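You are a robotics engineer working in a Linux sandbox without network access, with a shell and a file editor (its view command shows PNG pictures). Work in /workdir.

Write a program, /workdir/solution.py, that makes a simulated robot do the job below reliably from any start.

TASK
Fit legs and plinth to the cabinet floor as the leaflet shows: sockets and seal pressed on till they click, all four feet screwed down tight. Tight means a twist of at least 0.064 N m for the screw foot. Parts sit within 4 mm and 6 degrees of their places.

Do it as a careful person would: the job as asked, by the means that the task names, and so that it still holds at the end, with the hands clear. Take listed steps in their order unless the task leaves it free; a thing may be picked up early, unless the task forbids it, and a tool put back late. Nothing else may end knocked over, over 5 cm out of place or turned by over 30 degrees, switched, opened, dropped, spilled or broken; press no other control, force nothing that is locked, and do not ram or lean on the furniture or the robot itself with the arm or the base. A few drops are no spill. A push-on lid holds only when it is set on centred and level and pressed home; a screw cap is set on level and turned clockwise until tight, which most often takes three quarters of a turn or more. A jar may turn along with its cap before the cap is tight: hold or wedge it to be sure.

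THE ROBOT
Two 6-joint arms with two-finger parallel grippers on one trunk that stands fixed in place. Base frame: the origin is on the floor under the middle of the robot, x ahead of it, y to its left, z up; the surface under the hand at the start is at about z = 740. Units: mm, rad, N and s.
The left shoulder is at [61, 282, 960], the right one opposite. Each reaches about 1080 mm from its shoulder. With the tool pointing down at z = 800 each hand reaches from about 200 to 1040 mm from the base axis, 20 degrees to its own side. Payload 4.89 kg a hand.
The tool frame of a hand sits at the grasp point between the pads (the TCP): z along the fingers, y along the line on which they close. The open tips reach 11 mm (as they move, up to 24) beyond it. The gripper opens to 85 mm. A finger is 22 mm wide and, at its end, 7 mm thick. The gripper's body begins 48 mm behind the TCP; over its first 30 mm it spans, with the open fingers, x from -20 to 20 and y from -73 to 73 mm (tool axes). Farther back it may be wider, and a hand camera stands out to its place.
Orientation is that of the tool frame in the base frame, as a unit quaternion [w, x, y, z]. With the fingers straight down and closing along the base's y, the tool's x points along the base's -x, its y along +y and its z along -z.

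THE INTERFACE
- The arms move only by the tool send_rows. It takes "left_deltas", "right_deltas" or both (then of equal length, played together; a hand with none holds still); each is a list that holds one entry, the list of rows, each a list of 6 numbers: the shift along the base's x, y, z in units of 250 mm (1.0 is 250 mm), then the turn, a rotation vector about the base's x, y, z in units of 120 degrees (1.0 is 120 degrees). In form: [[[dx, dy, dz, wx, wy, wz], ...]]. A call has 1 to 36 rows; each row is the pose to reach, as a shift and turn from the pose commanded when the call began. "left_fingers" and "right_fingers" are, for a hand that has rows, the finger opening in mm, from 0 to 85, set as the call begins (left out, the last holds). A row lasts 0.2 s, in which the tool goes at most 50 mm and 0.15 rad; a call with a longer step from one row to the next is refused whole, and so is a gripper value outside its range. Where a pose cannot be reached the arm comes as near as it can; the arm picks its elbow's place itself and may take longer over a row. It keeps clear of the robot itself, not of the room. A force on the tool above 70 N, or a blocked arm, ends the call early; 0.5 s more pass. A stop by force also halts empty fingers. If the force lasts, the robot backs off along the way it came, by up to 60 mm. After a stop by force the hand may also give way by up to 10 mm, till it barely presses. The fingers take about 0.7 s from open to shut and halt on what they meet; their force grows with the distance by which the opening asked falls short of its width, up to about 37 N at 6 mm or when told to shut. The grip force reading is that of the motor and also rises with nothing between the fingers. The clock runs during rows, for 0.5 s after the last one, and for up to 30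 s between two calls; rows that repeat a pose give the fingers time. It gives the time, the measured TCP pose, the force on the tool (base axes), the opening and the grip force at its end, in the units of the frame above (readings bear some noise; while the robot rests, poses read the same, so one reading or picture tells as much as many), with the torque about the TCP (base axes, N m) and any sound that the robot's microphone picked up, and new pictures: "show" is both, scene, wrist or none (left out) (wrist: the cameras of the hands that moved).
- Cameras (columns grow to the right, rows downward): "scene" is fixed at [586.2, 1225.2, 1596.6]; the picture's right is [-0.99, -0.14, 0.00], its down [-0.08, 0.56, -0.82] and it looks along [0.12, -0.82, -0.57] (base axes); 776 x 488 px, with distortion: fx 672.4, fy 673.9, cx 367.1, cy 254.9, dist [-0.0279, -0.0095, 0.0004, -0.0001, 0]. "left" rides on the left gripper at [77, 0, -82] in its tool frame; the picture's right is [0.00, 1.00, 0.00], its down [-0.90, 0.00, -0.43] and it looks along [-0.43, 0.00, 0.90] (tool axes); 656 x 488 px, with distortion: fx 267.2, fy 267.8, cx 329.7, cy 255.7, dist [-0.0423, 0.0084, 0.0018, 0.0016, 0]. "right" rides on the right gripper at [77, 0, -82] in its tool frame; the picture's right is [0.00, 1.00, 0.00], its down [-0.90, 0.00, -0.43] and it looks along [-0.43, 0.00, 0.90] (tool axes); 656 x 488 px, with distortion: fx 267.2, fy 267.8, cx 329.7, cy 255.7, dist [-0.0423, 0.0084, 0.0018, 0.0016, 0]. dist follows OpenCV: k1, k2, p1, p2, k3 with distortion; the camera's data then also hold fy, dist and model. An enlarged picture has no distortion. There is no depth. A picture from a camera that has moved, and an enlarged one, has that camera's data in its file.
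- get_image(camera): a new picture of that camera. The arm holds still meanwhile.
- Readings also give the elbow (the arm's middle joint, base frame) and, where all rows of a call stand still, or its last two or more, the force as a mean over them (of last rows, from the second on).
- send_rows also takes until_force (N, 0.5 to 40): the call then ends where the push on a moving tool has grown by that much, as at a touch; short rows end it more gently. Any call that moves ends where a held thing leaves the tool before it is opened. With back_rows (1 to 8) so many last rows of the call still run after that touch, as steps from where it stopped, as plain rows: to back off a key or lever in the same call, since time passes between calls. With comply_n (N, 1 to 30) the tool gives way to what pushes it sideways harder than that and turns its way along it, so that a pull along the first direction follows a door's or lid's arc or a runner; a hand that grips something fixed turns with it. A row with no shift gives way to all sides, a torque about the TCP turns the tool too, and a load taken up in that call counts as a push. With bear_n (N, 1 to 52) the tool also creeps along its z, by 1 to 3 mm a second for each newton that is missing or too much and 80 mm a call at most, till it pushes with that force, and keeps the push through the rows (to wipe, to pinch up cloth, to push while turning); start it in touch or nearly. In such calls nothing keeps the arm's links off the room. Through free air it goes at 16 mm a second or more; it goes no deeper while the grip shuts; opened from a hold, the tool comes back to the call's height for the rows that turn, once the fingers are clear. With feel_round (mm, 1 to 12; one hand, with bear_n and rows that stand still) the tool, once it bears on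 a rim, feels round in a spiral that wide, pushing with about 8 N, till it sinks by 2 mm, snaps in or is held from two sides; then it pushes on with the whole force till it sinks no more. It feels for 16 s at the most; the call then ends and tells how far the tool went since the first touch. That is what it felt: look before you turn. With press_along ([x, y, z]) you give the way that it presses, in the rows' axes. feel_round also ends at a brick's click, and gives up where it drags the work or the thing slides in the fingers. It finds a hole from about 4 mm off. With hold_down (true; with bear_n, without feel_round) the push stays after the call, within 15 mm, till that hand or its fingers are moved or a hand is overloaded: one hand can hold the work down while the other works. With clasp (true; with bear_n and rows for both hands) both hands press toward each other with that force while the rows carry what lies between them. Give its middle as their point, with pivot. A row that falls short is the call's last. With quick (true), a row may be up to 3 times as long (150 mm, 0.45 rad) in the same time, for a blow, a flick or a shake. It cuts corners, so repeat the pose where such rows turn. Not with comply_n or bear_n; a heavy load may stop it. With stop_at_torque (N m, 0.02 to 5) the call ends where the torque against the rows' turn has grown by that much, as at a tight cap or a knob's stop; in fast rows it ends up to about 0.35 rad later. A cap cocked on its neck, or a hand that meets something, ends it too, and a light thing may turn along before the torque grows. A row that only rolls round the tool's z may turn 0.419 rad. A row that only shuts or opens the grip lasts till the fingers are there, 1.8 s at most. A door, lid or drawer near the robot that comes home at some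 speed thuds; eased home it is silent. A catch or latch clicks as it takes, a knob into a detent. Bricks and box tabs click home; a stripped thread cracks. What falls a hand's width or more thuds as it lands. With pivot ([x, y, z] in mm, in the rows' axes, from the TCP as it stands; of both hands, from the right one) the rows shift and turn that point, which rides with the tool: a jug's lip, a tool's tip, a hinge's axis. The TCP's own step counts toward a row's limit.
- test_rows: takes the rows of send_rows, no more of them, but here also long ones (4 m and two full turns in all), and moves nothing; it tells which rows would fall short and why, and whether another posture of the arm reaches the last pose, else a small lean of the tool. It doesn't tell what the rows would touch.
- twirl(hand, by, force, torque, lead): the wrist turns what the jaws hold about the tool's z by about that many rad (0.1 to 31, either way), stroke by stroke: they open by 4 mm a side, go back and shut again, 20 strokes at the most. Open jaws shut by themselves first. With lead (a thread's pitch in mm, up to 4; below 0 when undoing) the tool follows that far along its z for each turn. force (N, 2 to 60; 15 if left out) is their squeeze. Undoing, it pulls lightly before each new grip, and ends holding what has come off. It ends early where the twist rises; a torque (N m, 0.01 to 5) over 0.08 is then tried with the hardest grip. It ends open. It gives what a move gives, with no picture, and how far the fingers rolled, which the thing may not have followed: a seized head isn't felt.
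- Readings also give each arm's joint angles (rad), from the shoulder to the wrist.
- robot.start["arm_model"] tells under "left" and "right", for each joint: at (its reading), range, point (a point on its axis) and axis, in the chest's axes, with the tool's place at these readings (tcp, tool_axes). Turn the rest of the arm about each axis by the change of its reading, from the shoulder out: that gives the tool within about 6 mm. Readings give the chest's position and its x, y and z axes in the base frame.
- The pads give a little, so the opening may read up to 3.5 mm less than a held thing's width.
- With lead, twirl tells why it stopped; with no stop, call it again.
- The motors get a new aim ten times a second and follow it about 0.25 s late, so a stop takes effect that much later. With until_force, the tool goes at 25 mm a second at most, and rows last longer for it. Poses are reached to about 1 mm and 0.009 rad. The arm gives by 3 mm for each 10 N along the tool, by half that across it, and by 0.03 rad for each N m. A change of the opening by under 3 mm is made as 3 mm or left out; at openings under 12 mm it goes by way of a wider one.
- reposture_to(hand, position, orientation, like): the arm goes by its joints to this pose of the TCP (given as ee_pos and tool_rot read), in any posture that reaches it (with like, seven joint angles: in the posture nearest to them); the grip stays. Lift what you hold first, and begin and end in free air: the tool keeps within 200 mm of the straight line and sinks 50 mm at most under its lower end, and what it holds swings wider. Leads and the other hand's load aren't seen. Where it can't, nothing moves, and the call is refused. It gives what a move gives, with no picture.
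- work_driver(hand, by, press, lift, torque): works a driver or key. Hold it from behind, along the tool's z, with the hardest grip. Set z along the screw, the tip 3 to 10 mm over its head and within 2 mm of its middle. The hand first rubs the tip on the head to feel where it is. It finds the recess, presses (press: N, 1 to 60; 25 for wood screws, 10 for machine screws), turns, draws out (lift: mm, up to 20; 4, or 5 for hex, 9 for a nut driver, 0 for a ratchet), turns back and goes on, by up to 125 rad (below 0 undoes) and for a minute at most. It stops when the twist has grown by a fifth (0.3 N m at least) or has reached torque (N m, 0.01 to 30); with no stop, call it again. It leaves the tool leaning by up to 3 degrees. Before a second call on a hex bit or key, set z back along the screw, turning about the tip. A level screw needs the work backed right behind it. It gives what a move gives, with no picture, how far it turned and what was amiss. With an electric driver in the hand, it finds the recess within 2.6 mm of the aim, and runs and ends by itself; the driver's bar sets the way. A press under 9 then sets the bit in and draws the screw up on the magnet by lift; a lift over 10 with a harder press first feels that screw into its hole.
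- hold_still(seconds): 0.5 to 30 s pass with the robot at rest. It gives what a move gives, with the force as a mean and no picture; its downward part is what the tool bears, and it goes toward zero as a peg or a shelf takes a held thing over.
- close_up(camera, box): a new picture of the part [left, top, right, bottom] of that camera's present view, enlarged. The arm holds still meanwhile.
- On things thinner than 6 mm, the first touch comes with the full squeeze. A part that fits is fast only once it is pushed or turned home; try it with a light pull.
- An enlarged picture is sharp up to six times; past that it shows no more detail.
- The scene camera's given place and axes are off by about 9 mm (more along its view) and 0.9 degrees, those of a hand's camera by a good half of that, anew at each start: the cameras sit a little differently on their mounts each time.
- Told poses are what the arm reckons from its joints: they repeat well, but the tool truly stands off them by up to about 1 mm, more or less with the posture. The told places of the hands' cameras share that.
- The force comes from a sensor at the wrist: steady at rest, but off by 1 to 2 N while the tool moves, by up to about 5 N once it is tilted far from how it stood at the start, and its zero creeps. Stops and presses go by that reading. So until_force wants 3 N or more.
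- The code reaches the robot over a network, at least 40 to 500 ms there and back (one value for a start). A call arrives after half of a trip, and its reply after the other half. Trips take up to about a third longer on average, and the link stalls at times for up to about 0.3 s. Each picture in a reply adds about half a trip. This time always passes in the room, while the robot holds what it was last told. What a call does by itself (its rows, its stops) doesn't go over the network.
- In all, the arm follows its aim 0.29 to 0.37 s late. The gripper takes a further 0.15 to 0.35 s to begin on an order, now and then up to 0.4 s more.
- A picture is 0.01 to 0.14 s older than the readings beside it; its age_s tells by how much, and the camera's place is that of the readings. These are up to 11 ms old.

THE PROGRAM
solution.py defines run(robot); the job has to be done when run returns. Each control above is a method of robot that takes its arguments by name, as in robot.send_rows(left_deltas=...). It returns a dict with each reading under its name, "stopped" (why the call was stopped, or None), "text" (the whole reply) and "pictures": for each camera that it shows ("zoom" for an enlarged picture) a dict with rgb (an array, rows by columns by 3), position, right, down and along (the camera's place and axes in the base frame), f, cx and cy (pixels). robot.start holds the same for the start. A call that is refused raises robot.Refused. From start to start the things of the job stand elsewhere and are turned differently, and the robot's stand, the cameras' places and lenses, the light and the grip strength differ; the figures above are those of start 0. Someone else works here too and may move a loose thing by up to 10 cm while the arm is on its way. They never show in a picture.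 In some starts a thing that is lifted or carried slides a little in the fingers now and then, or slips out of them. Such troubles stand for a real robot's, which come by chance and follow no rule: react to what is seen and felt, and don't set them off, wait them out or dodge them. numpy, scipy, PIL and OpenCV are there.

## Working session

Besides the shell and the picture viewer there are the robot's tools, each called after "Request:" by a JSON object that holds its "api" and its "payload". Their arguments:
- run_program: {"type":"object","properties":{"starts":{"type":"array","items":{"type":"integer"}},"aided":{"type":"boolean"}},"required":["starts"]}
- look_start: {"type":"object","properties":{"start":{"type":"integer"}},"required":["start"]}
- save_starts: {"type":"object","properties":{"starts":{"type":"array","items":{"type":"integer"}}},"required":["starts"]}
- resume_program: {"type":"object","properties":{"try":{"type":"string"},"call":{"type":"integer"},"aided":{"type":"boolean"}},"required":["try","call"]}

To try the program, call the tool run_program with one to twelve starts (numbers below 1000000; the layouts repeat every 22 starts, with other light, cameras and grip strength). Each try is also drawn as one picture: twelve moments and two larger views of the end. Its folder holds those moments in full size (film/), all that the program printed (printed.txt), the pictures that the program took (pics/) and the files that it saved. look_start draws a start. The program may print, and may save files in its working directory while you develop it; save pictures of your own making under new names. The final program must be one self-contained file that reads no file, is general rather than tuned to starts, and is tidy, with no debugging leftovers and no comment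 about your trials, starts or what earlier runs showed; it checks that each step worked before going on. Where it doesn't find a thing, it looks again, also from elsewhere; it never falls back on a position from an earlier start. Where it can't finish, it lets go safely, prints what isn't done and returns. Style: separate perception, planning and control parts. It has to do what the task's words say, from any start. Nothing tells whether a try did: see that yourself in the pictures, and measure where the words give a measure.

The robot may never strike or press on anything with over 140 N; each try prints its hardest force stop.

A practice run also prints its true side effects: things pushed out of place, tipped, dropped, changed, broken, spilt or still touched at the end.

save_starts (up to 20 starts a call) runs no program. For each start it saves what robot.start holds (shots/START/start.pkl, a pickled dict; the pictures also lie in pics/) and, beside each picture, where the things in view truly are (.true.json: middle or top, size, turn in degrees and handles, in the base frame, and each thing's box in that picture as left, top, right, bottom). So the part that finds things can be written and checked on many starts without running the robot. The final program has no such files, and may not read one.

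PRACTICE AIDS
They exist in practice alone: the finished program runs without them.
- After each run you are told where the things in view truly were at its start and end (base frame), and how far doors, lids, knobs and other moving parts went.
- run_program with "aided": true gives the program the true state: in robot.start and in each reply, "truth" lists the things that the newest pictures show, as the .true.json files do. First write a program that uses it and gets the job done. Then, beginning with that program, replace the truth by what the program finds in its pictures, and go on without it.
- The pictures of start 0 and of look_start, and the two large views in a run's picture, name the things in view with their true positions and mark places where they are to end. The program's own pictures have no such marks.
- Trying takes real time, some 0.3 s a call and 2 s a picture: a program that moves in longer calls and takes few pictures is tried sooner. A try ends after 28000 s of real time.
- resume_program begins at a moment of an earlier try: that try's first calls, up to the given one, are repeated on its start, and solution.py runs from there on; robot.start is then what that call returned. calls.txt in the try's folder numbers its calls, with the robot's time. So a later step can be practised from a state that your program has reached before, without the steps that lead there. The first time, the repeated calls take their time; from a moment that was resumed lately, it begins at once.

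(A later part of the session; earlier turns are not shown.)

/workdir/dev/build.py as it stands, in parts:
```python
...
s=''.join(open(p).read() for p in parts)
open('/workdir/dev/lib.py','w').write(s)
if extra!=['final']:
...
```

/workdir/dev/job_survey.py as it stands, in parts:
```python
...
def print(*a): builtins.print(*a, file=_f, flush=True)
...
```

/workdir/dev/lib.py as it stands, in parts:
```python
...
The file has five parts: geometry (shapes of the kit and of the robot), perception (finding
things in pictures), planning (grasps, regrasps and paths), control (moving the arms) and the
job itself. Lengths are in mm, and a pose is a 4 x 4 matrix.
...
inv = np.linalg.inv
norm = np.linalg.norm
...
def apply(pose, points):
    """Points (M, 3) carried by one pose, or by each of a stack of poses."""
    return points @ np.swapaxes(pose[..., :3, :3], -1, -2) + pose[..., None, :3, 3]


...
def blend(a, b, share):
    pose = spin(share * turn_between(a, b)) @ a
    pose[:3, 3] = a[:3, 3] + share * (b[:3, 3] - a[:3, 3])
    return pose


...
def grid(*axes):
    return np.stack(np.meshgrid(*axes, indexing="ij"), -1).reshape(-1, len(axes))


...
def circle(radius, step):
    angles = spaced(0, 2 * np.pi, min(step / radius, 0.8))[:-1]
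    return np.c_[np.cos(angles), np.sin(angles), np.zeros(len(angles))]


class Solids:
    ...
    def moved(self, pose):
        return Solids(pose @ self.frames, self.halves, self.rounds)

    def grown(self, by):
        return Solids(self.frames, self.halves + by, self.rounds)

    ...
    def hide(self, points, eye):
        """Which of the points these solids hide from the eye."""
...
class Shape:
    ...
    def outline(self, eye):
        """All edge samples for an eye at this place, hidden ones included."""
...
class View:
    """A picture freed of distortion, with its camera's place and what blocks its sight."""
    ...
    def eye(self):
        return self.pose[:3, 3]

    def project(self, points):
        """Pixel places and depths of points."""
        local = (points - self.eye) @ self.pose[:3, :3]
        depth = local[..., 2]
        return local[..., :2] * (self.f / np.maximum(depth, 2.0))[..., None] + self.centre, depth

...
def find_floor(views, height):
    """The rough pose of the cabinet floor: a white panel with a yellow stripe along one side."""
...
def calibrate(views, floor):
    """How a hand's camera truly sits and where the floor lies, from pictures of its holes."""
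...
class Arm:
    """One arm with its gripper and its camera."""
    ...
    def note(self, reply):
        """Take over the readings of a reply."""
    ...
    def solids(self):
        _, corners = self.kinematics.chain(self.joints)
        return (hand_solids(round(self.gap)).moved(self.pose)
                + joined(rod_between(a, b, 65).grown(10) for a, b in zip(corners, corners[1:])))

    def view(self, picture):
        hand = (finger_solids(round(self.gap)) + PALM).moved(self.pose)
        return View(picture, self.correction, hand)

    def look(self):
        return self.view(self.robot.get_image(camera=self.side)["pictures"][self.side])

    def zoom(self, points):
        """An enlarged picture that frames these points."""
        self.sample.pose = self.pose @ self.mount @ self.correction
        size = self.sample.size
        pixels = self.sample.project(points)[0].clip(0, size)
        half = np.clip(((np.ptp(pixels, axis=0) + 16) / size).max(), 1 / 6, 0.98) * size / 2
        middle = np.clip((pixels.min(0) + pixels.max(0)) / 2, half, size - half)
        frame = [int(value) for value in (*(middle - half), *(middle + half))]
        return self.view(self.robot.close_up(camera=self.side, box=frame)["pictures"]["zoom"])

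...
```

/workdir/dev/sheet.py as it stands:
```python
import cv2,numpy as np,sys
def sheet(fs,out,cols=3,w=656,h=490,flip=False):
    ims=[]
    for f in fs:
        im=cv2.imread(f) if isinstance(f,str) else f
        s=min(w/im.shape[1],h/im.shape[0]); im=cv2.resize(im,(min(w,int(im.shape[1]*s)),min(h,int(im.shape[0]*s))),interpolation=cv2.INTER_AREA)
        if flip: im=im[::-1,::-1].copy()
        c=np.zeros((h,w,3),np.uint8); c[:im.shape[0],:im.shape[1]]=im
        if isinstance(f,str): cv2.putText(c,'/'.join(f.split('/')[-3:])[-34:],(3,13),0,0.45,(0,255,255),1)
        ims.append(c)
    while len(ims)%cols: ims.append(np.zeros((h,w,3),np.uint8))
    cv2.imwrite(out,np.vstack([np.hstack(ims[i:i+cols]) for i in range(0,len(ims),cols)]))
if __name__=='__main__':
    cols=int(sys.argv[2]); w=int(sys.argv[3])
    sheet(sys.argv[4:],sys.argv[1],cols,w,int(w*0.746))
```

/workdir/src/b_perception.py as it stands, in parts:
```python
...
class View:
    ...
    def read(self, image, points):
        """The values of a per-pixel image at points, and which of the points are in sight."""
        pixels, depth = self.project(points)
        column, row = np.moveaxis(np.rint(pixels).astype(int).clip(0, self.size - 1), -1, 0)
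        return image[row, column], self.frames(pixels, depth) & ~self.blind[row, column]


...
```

```bash
cd /workdir && df -h . | tail -1; du -sh runs; cat runs/013_start28/dev.txt | grep -v "  at" ; cat > dev/data.py <<'E'
import sys,pickle,glob,json,time,os
sys.path.insert(0,'/workdir/dev')
from lib import *
import lib
from sheet import sheet
np.set_printoptions(precision=2,suppress=True,linewidth=170)
class Refused(Exception): pass
def with_pixels(run,n,reply):
    r=dict(reply); r['pictures']={k:dict(v,rgb=cv2.imread(f'{run}/pics/{n:03d}_{k}.png')[:,:,::-1].copy()) for k,v in reply.get('pictures',{}).items()}
    return r
class Replay:
    Refused=Refused
    def __init__(s,run,strict=True):
        s.run=run; s.log=pickle.load(open(run+'/log.pkl','rb')); s.n=0; s.start=with_pixels(run,0,s.log[0][2]); s.strict=strict
    def __getattr__(s,name):
        def call(**kw):
            s.n+=1
            if s.n>=len(s.log): raise SystemExit('end of log')
            nm,k,r=s.log[s.n]
            if nm!=name: raise SystemExit(f'diverged at {s.n}: {name} vs {nm}')
            if 'refused' in r: raise Refused(r['refused'])
            return with_pixels(s.run,s.n,r)
        return call
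def load(run,upto=10**9):
    """views of a survey run, calibrated"""
    R=Replay(run); arms={s:Arm(R,s) for s in('left','right')}; views=[]; truth={}
    for n,(name,kw,r) in enumerate(R.log[:upto]):
        if 'left_ee_pos' in r:
            for a in arms.values(): a.note(r)
        for t in r.get('truth',[]):
            if not any(u['name']==t['name'] and norm(np.subtract(u['centre'],t['centre']))<5 for u in truth.values()): truth[len(truth)]=t
        if name in('get_image','close_up') and kw['camera']!='scene':
            a=arms[kw['camera']]; p=with_pixels(run,n,r)['pictures']; v=a.view(next(iter(p.values()))); v.side=a.side; v.n=n; v.zoomed=name=='close_up'; v.tool=a.pose; v.gap=a.gap; views.append(v)
    start=[arms[s].sample for s in arms]
    fresh=[Arm(R,s) for s in arms]
    floor=find_floor([a.view(R.start['pictures'][a.side]) for a in fresh]+[View(R.start['pictures']['scene'])],770.)
    floors=[]
    for s in('right','left'):
        mine=[v for v in views if v.side==s]
        res=calibrate([v for v in mine if not v.zoomed][:9],floor)
        if res is None: print('no calibration',run,s); continue
        arms[s].correction,floor=res; floors.append(floor)
        for v in mine: v.pose=v.told@res[0]
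    return views,blend(floors[0],floors[-1],0.5),list(truth.values()),R
def tru(run):
    n=int(run.split('start')[-1])%22; seen={}
    for f in glob.glob(f'/workdir/shots/{n}/pics/*.true.json'):
        for t in json.load(open(f))['things']: seen[(t['name'],tuple(t['centre']))]=t
    return list(seen.values())
def draw(view,shape,pose,im,col=(0,255,0),s=1):
    e=shape.outline(apply(inv(pose),view.eye[None])[0]); P=apply(pose,e[:,:3])
    vis=~shape.solids.grown(-0.7).moved(pose).hide(P,view.eye)
    uv,d=view.project(P[vis])
    for u in uv[d>20]: cv2.circle(im,tuple(np.rint(((u+.5)*s-.5)*16).clip(-1e6,1e6).astype(int)),8,col,-1,cv2.LINE_AA,4)
def bgr(v,s=1,gamma=0.75):
    im=(255*(v.rgb[:,:,::-1]/255.)**gamma).astype(np.uint8)
    return cv2.resize(im,None,fx=s,fy=s,interpolation=cv2.INTER_CUBIC) if s!=1 else np.ascontiguousarray(im)
E
cat > /tmp/t.py <<'E'
import sys; sys.path.insert(0,'/workdir/dev')
from data import *
ims=[]
for run in sorted(glob.glob('/workdir/runs/013_*'))[:12]:
    views,floor,truth,R=load(run)
    print(run,floor[:3,3],len(views))
    v=[v for v in views if v.side=='left' and not v.zoomed][-5]
    c=cv2.GaussianBlur(v.rgb.astype(np.float32),(0,0),0.8)+6
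    warm=np.log(c[...,0]/c[...,2])
    ims+= [bgr(v),cv2.applyColorMap(np.clip((warm+0.2)*255,0,255).astype(np.uint8),cv2.COLORMAP_JET)]
sheet(ims,'/tmp/s.png',6,330,245)
E
python3 /tmp/t.py
```

```text
/dev/vda        252G  2.0G   80G   3% /
384M	runs
floor [845. 175. 770.] 0.0
  skip right (-20, 0, 0) -30.0 25 -58.531520708792186
  skip right (-20, 0, 0) 0.0 10 -119.63180647261095
  skip right (-20, 0, 0) 100.0 30 -35.375382735928156
calibration failed
  skip right (150, -180.0, 0) 0.0 28 -38.49688548713277
  skip right (150, -400.0, 0) 0.0 22 -17.497506586431655
calibrated left [ 2.33 -0.85 -8.83] [ 1.  -2.7 10.5] [845.55 170.21 769.  ] 0.034552083201256745
  skip left (30, 330, 0) -90.0 35 -6.533982568784836
  skip left (150, 430.0, 0) -0.0 22 -12.293230271671177
[dev] real 85 s (robot 84, cpu 2), sim 80 s, calls 56, pictures 30[ WARN:0@0.269] global loadsave.cpp:275 findDecoder imread_('/workdir/runs/013_start22/pics/003_right.png'): can't open/read file: check file path/integrity
Traceback (most recent call last):
  File "/tmp/t.py", line 5, in <module>
    views,floor,truth,R=load(run)
                        ~~~~^^^^^
  File "/workdir/dev/data.py", line 33, in load
    a=arms[kw['camera']]; p=with_pixels(run,n,r)['pictures']; v=a.view(next(iter(p.values()))); v.side=a.side; v.n=n; v.zoomed=name=='close_up'; v.tool=a.pose; v.gap=a.gap; views.append(v)
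                            ~~~~~~~~~~~^^^^^^^^^
  File "/workdir/dev/data.py", line 9, in with_pixels
    r=dict(reply); r['pictures']={k:dict(v,rgb=cv2.imread(f'{run}/pics/{n:03d}_{k}.png')[:,:,::-1].copy()) for k,v in reply.get('pictures',{}).items()}
                                               ~~~~~~~~~~~~~~~~~~~~~~~~~~~~~~~~~~~~~~~~~^^^^^^^^^^
TypeError: 'NoneType' object is not subscriptable
```

View /tmp/s.png

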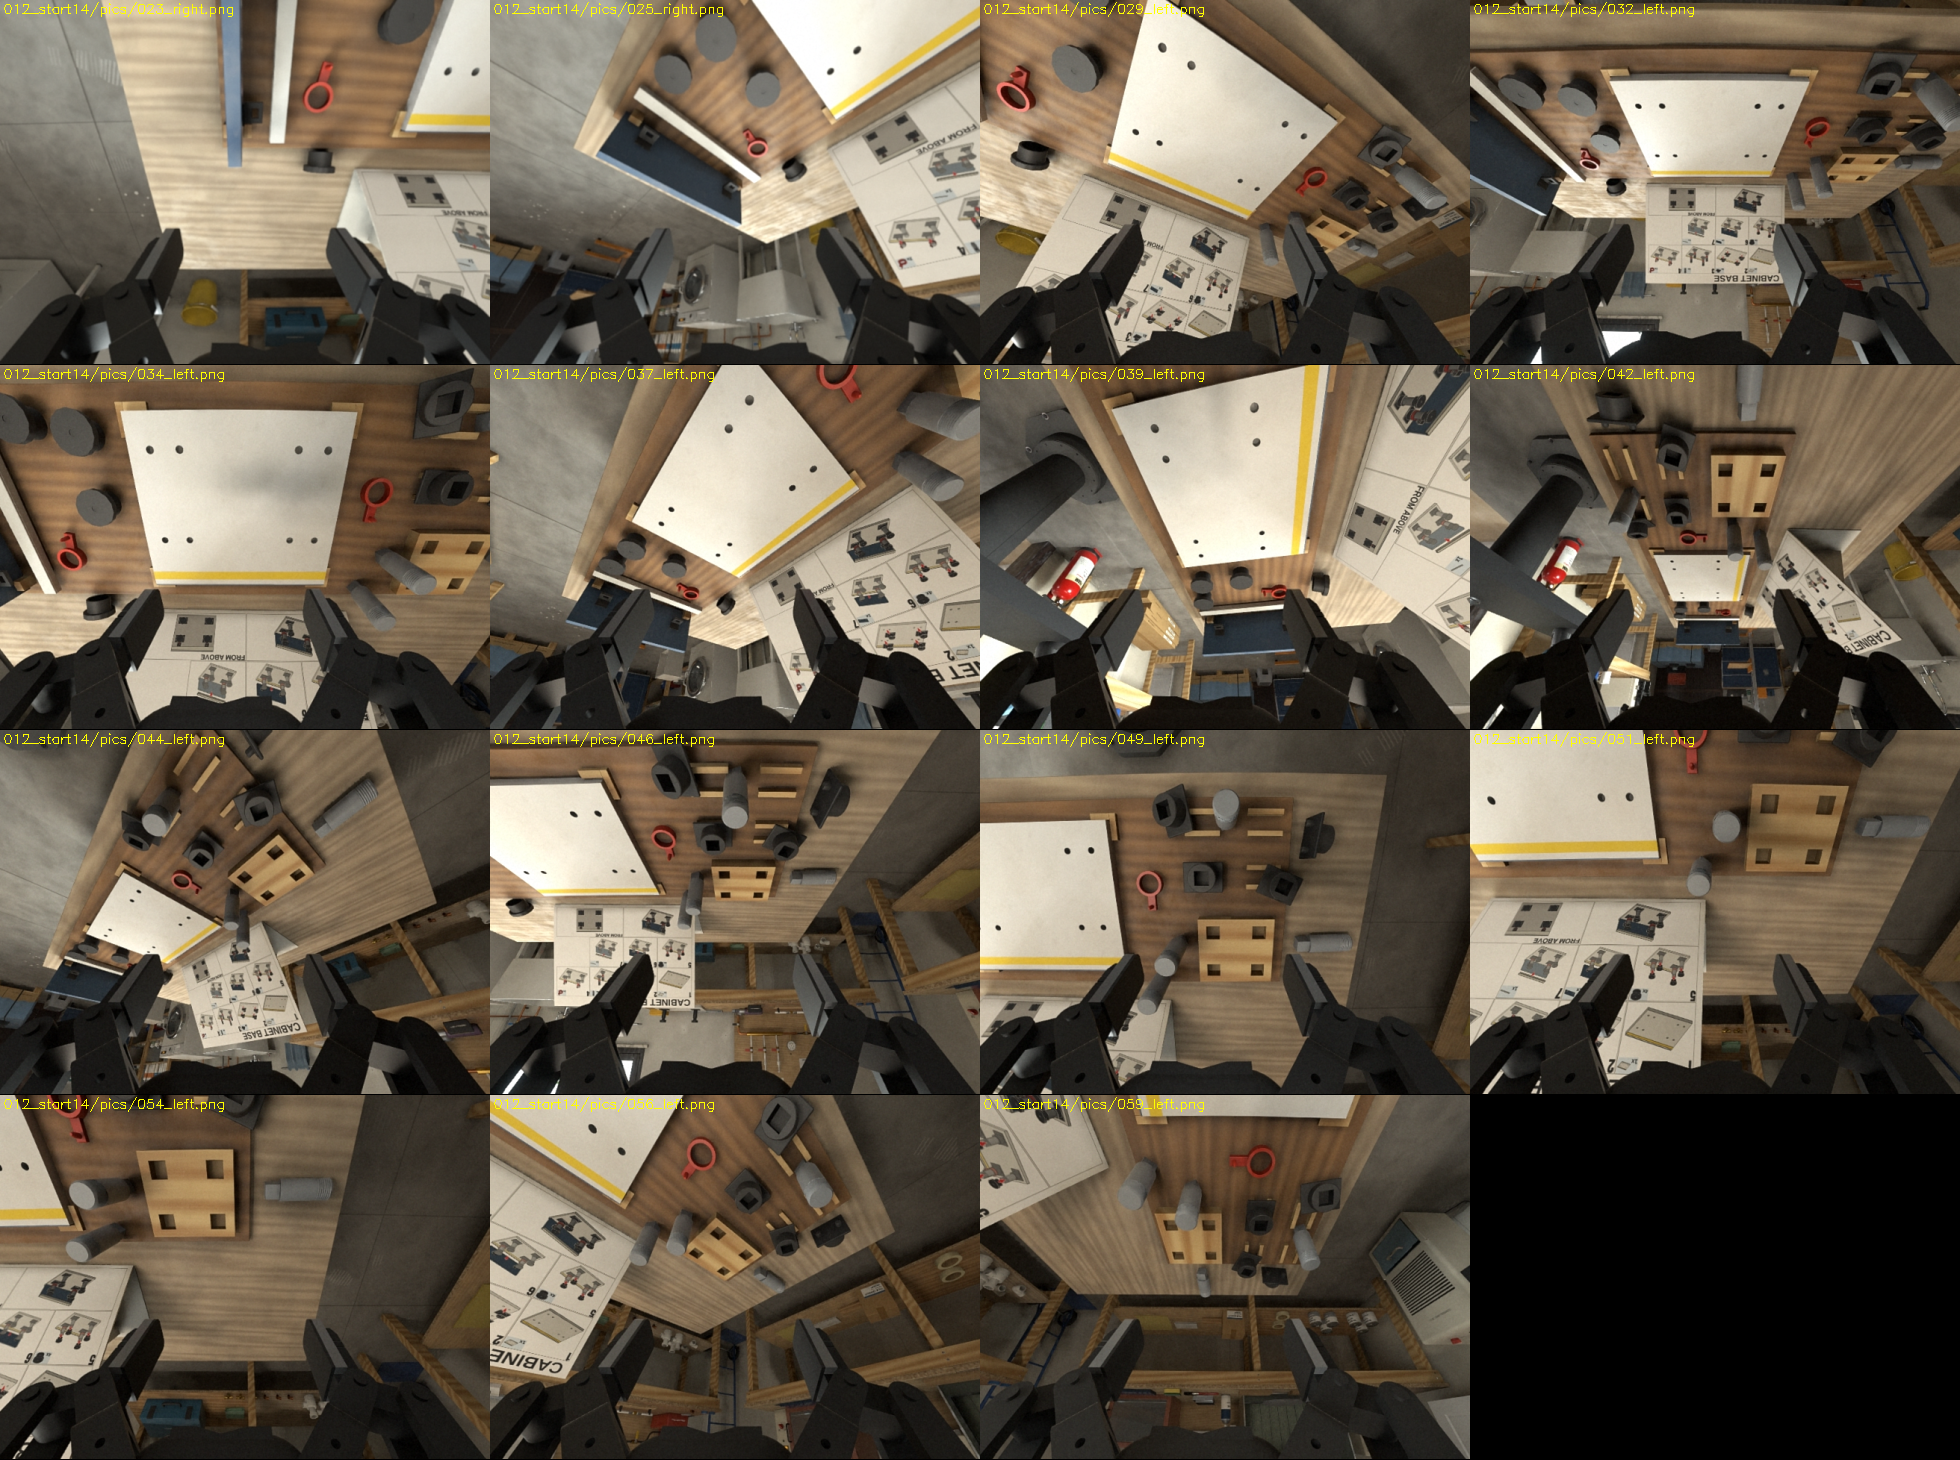

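```bash
cd /workdir && ls runs/013_start22/pics/*.png | xargs -n1 basename | tr '\n' ' '; python3 - <<'E'
p='dev/data.py'
s=open(p).read()
a=s.index("def with_pixels"); b=s.index("class Replay")
s=s[:a]+'''@functools.lru_cache(None)
def files(run):
    log=pickle.load(open(run+'/log.pkl','rb')); out={}
    fs={k:sorted(glob.glob(f'{run}/pics/*_{k}.png'),key=lambda f:int(os.path.basename(f).split('_')[0])) for k in('left','right','scene','zoom')}
    for n,(_,_,r) in enumerate(log):
        for k in r.get('pictures',{}):
            out[n,k]=fs[k].pop(0) if fs[k] else None
    return out
def with_pixels(run,n,reply):
    r=dict(reply); r['pictures']={k:dict(v,rgb=cv2.imread(files(run)[n,k])[:,:,::-1].copy()) for k,v in reply.get('pictures',{}).items()}
    return r
'''+s[b:]
open(p,'w').write(s)
E
rm /tmp/s.png; python3 /tmp/t.py
```

```text
000_left.png 000_right.png 000_scene.png 004_right.png 006_right.png 008_right.png 011_right.png 014_right.png 016_right.png 019_right.png 021_right.png 023_right.png 026_right.png 028_right.png 031_right.png 033_zoom.png 036_zoom.png 038_zoom.png 041_zoom.png 045_left.png 047_left.png 049_left.png 052_left.png 055_left.png 057_left.png 060_left.png 062_left.png 064_left.png 067_left.png 069_left.png 072_zoom.png 074_zoom.png 077_zoom.png 079_zoom.png 082_zoom.png 084_zoom.png /workdir/runs/013_start22 [794.74 -30.72 769.58] 33
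/workdir/runs/013_start23 [795.43  68.83 769.07] 33
/workdir/runs/013_start24 [795.25 169.01 769.  ] 27
/workdir/runs/013_start25 [794.6   69.83 768.58] 31
/workdir/runs/013_start26 [794.65 -29.44 769.62] 31
/workdir/runs/013_start27 [795.   -29.05 768.3 ] 29
/workdir/runs/013_start28 [845.17 170.24 769.41] 27
/workdir/runs/013_start29 [794.69  69.64 769.47] 31
/workdir/runs/013_start30 [793.61  70.1  768.82] 29
/workdir/runs/013_start31 [845.93 -29.73 769.45] 33
/workdir/runs/013_start35 [794.55 -29.94 768.95] 31
/workdir/runs/013_start36 [795.3   69.03 769.5 ] 33
```

View /tmp/s.png

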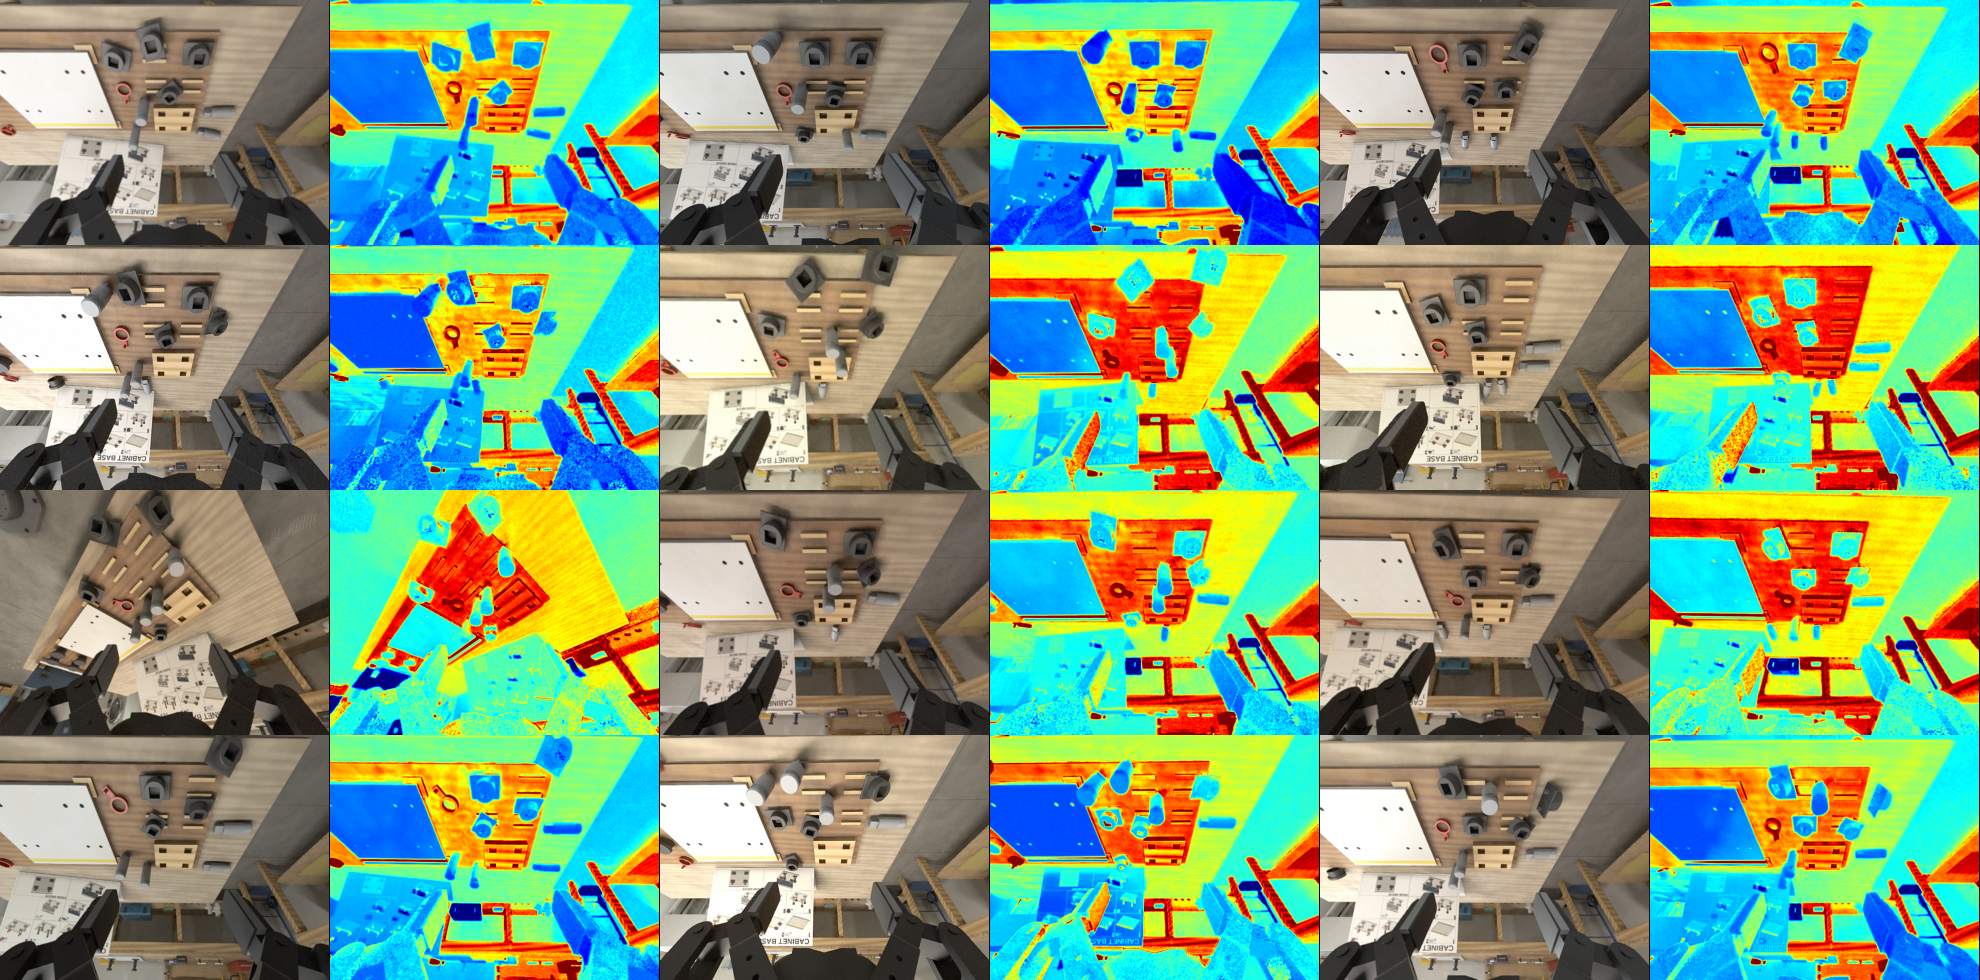

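```bash
cd /workdir && cat > /tmp/t.py <<'E'
import sys; sys.path.insert(0,'/workdir/dev')
from data import *
for run in sorted(glob.glob('/workdir/runs/013_*'))[:12]:
    views,floor,truth,R=load(run); truth=tru(run)
    for side in('left','right'):
        pts={'tray':apply(floor,grid(np.arange(-160,160,10.),np.r_[np.arange(-440,-170,10),np.arange(170,440,10)],[-18])),
         'table':apply(floor,np.r_[grid(np.arange(-200,190,10.),np.r_[np.arange(-590,-460,10),np.arange(460,590,10)],[-30])]),
         'floor':apply(floor,grid(np.arange(-120,90,10.),np.arange(-140,140,10),[0]))}
        for t in truth:
            k=t['name'].split()[1]; c=np.array(t['centre'])
            if k=='clip':
                if t['tilt']>1: continue
                a=np.radians(t['yaw']+90); p=c+np.array([np.cos(a),np.sin(a),0])*np.arange(10,30,3)[:,None]+(0,0,-5)
            elif k=='seal': p=c+grid(np.arange(-140,140,10),[0],[7])
            elif k=='board': 
                if abs(t['yaw'])<170: continue
                p=c+grid(np.arange(-70,70,10),[-14],[0,20,40])
            else: p=c+grid(*[(-8,0,8)]*3)
            pts[k]=np.r_[pts.get(k,np.zeros((0,3))),p]
        out={}
        for v in views:
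            if v.side!=side or v.zoomed: continue
            c=np.log(cv2.GaussianBlur(v.rgb.astype(np.float32),(0,0),0.8)+6)
            f=np.dstack([c[...,0]-c[...,2],c[...,0]-2*c[...,1]+c[...,2],c[...,1]])
            val,ok=v.read(f,pts['tray']); 
            if ok.sum()<100: continue
            ref=np.median(val[ok],0); out.setdefault('ref',[]).append(ref[None])
            for k,p in pts.items():
                val,ok=v.read(f,p); ok&=norm(p-v.eye,axis=1)<550; out.setdefault(k,[]).append(val[ok]-ref)
        r=np.concatenate(out.pop('ref'))
        def q(k,i): 
            a=np.concatenate(out.get(k,[np.zeros((0,3))]))
            return '   ---   ' if len(a)<5 else '%3d..%3d'%tuple(np.percentile(a[:,i],(10,90))*100)
        print(run[-2:],side[0],'ref %.2f±%.2f %.2f'%(r[:,0].mean(),r[:,0].std(),r[:,1].mean()),' '.join(k[:4]+' '+q(k,0) for k in('table','floor','socket','tube','foot','seal','board','clip')),'|clip',q('clip',1),'|L',' '.join(k[:4]+' '+q(k,2) for k in('table','floor','tube','seal')))
E
python3 /tmp/t.py
```

```text
22 l ref 0.49±0.04 -0.01 tabl -42..-12 floo -48..-38 sock -47..-33 tube -53..-32 foot -45..-29 seal -35..-34 boar -74..-72 clip -35.. 94 |clip   2.. 86 |L tabl  -8.. 40 floo  83..100 tube -56.. 36 seal  84.. 88
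22 r ref 0.55±0.03 0.00 tabl -72..-16 floo -52..-42 sock -46..-32 tube -49..-41 foot -47..-35 seal -51..-36 boar -84..-54 clip  47..110 |clip  68.. 87 |L tabl -53.. 60 floo  75.. 92 tube  -4.. 23 seal  69.. 90
23 l ref 0.45±0.03 -0.03 tabl -23..-14 floo -47..-37 sock -49..-31 tube -56..-28 foot -49..-29 seal -48..-34 boar -75..-71 clip   6..103 |clip  46.. 91 |L tabl  14.. 45 floo  78.. 98 tube -61.. 48 seal  82..101
23 r ref 0.44±0.04 -0.02 tabl -73..-16 floo -47..-35 sock -45..-31 tube -57..-39 foot -48..-36 seal -44..-34 boar -89..-57 clip  72..117 |clip  74.. 90 |L tabl -50.. 67 floo  69.. 95 tube -14.. 43 seal  67.. 92
24 l ref 0.53±0.02 -0.01 tabl -24..-18 floo -49..-42 sock -50..-36 tube -56..-30 foot -50..-36 seal -50..-39 boar -82..-79 clip  27..102 |clip  63..101 |L tabl  28.. 53 floo  84..103 tube -54.. 67 seal  88..105
24 r ref 0.53±0.03 -0.04 tabl -80..-18 floo -49..-39 sock -46..-29 tube -52..-40 foot -49..-39 seal -45..-38 boar -89..-61 clip  82..113 |clip  77.. 91 |L tabl -40.. 65 floo  79.. 99 tube -20.. 39 seal  69.. 95
25 l ref 0.47±0.03 -0.02 tabl -22..-13 floo -49..-40 sock -50..-32 tube -53..-23 foot -49..-28 seal -49..-36 boar -74..-70 clip  19..122 |clip  53.. 96 |L tabl  -7.. 34 floo  79.. 97 tube -67.. 42 seal  87.. 91
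25 r ref 0.50±0.04 -0.01 tabl -69..-20 floo -54..-39 sock -55..-31 tube -55..-34 foot -48..-37 seal -47..-37 boar -95..-57 clip  66..121 |clip  77.. 87 |L tabl -67.. 63 floo  69.. 91 tube -31.. 40 seal  64.. 83
26 l ref 0.63±0.03 -0.13 tabl -26..-15 floo -59..-45 sock -48..-33 tube -53..-27 foot -48..-25 seal -53..-49 boar    ---    clip  19.. 92 |clip  55.. 80 |L tabl -16.. 35 floo  74.. 93 tube -64.. 38 seal  74.. 75
26 r ref 0.60±0.04 -0.04 tabl -75..-20 floo -58..-46 sock -50..-40 tube -52..-43 foot -49..-40 seal -54..-40 boar -89..-60 clip  32..103 |clip  62.. 83 |L tabl -50.. 59 floo  74.. 92 tube   0.. 32 seal  68.. 86
27 l ref 0.62±0.02 -0.09 tabl -47..-16 floo -60..-49 sock -48..-29 tube -55..-45 foot -47..-24 seal -52..-46 boar    ---    clip  15..111 |clip  52.. 82 |L tabl -15.. 38 floo  79.. 92 tube  -4.. 44 seal  79.. 80
27 r ref 0.67±0.03 -0.07 tabl -71..-19 floo -62..-49 sock -47..-33 tube    ---    foot -48..-38 seal -57..-41 boar -86..-57 clip  26..113 |clip  56.. 82 |L tabl -52.. 55 floo  77.. 87 tube    ---    seal  67.. 81
28 l ref 0.65±0.04 -0.06 tabl -38..-15 floo -52..-40 sock -50..-29 tube -55..-32 foot -49..-24 seal -51..-39 boar    ---    clip  21..110 |clip  58.. 84 |L tabl -17.. 45 floo  85..103 tube -49.. 33 seal  84.. 95
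28 r ref 0.61±0.02 -0.05 tabl -69..-18 floo -52..-41 sock -47..-28 tube -49..-35 foot -45..-41 seal -47..-40 boar -86..-61 clip  38..116 |clip  68.. 85 |L tabl -32.. 67 floo  83.. 98 tube -28.. 21 seal  77.. 96
29 l ref 0.58±0.03 -0.00 tabl -42..-13 floo -49..-41 sock -49..-31 tube -56..-31 foot -49..-25 seal -49..-38 boar -76..-72 clip  16..106 |clip  55.. 89 |L tabl  -9.. 42 floo  83..100 tube -65.. 55 seal  77.. 97
29 r ref 0.59±0.04 -0.02 tabl -71..-19 floo -52..-40 sock -52..-34 tube -45..-36 foot -47..-39 seal -46..-38 boar -91..-59 clip  63..113 |clip  74.. 87 |L tabl -55.. 67 floo  77..100 tube -36.. 28 seal  69.. 93
30 l ref 0.66±0.02 -0.04 tabl -43..-17 floo -54..-46 sock -49..-35 tube -56..-26 foot -51..-26 seal -56..-44 boar    ---    clip  23.. 97 |clip  59.. 84 |L tabl -17.. 42 floo  74.. 88 tube -48.. 53 seal  76.. 88
30 r ref 0.60±0.03 -0.03 tabl -83..-19 floo -53..-43 sock -51..-35 tube -57..-42 foot -48..-41 seal -53..-44 boar    ---    clip  72..102 |clip  80.. 85 |L tabl -36.. 56 floo  70.. 88 tube -37.. 50 seal  69.. 92
31 l ref 0.50±0.03 -0.05 tabl -47..-16 floo -50..-42 sock -49..-34 tube -52..-21 foot -47..-15 seal -43..-41 boar -83..-81 clip  22..110 |clip  56.. 86 |L tabl -11.. 37 floo  79.. 94 tube -64.. 36 seal  82.. 86
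31 r ref 0.57±0.04 -0.05 tabl -75..-14 floo -53..-40 sock -47..-28 tube -45..-37 foot -48..-36 seal -49..-38 boar -80..-57 clip  39..101 |clip  65.. 84 |L tabl -46.. 57 floo  74.. 89 tube -38.. 12 seal  72.. 88
35 l ref 0.56±0.03 -0.06 tabl -39..-16 floo -58..-49 sock -46..-17 tube -53..-28 foot -46..-19 seal -49..-49 boar -77..-74 clip  26..118 |clip  58..102 |L tabl -23.. 39 floo  68.. 87 tube -72.. 35 seal  71.. 71
35 r ref 0.63±0.04 -0.06 tabl -78..-15 floo -60..-48 sock -47..-25 tube -56..-41 foot -47..-34 seal -60..-42 boar -83..-56 clip  31..122 |clip  63.. 82 |L tabl -46.. 53 floo  70.. 90 tube -20.. 38 seal  64.. 85
36 l ref 0.53±0.03 -0.04 tabl -45..-15 floo -53..-43 sock -49..-36 tube -54..-27 foot -48..-29 seal -55..-39 boar -72..-68 clip  19..106 |clip  53.. 88 |L tabl -43.. 39 floo  80.. 98 tube -56.. 42 seal  85.. 90
36 r ref 0.50±0.03 -0.04 tabl -70..-21 floo -52..-41 sock -49..-33 tube -51..-40 foot -47..-37 seal -51..-39 boar -94..-56 clip  28..112 |clip  58.. 87 |L tabl -59.. 66 floo  66.. 96 tube -20.. 28 seal  63.. 86
```

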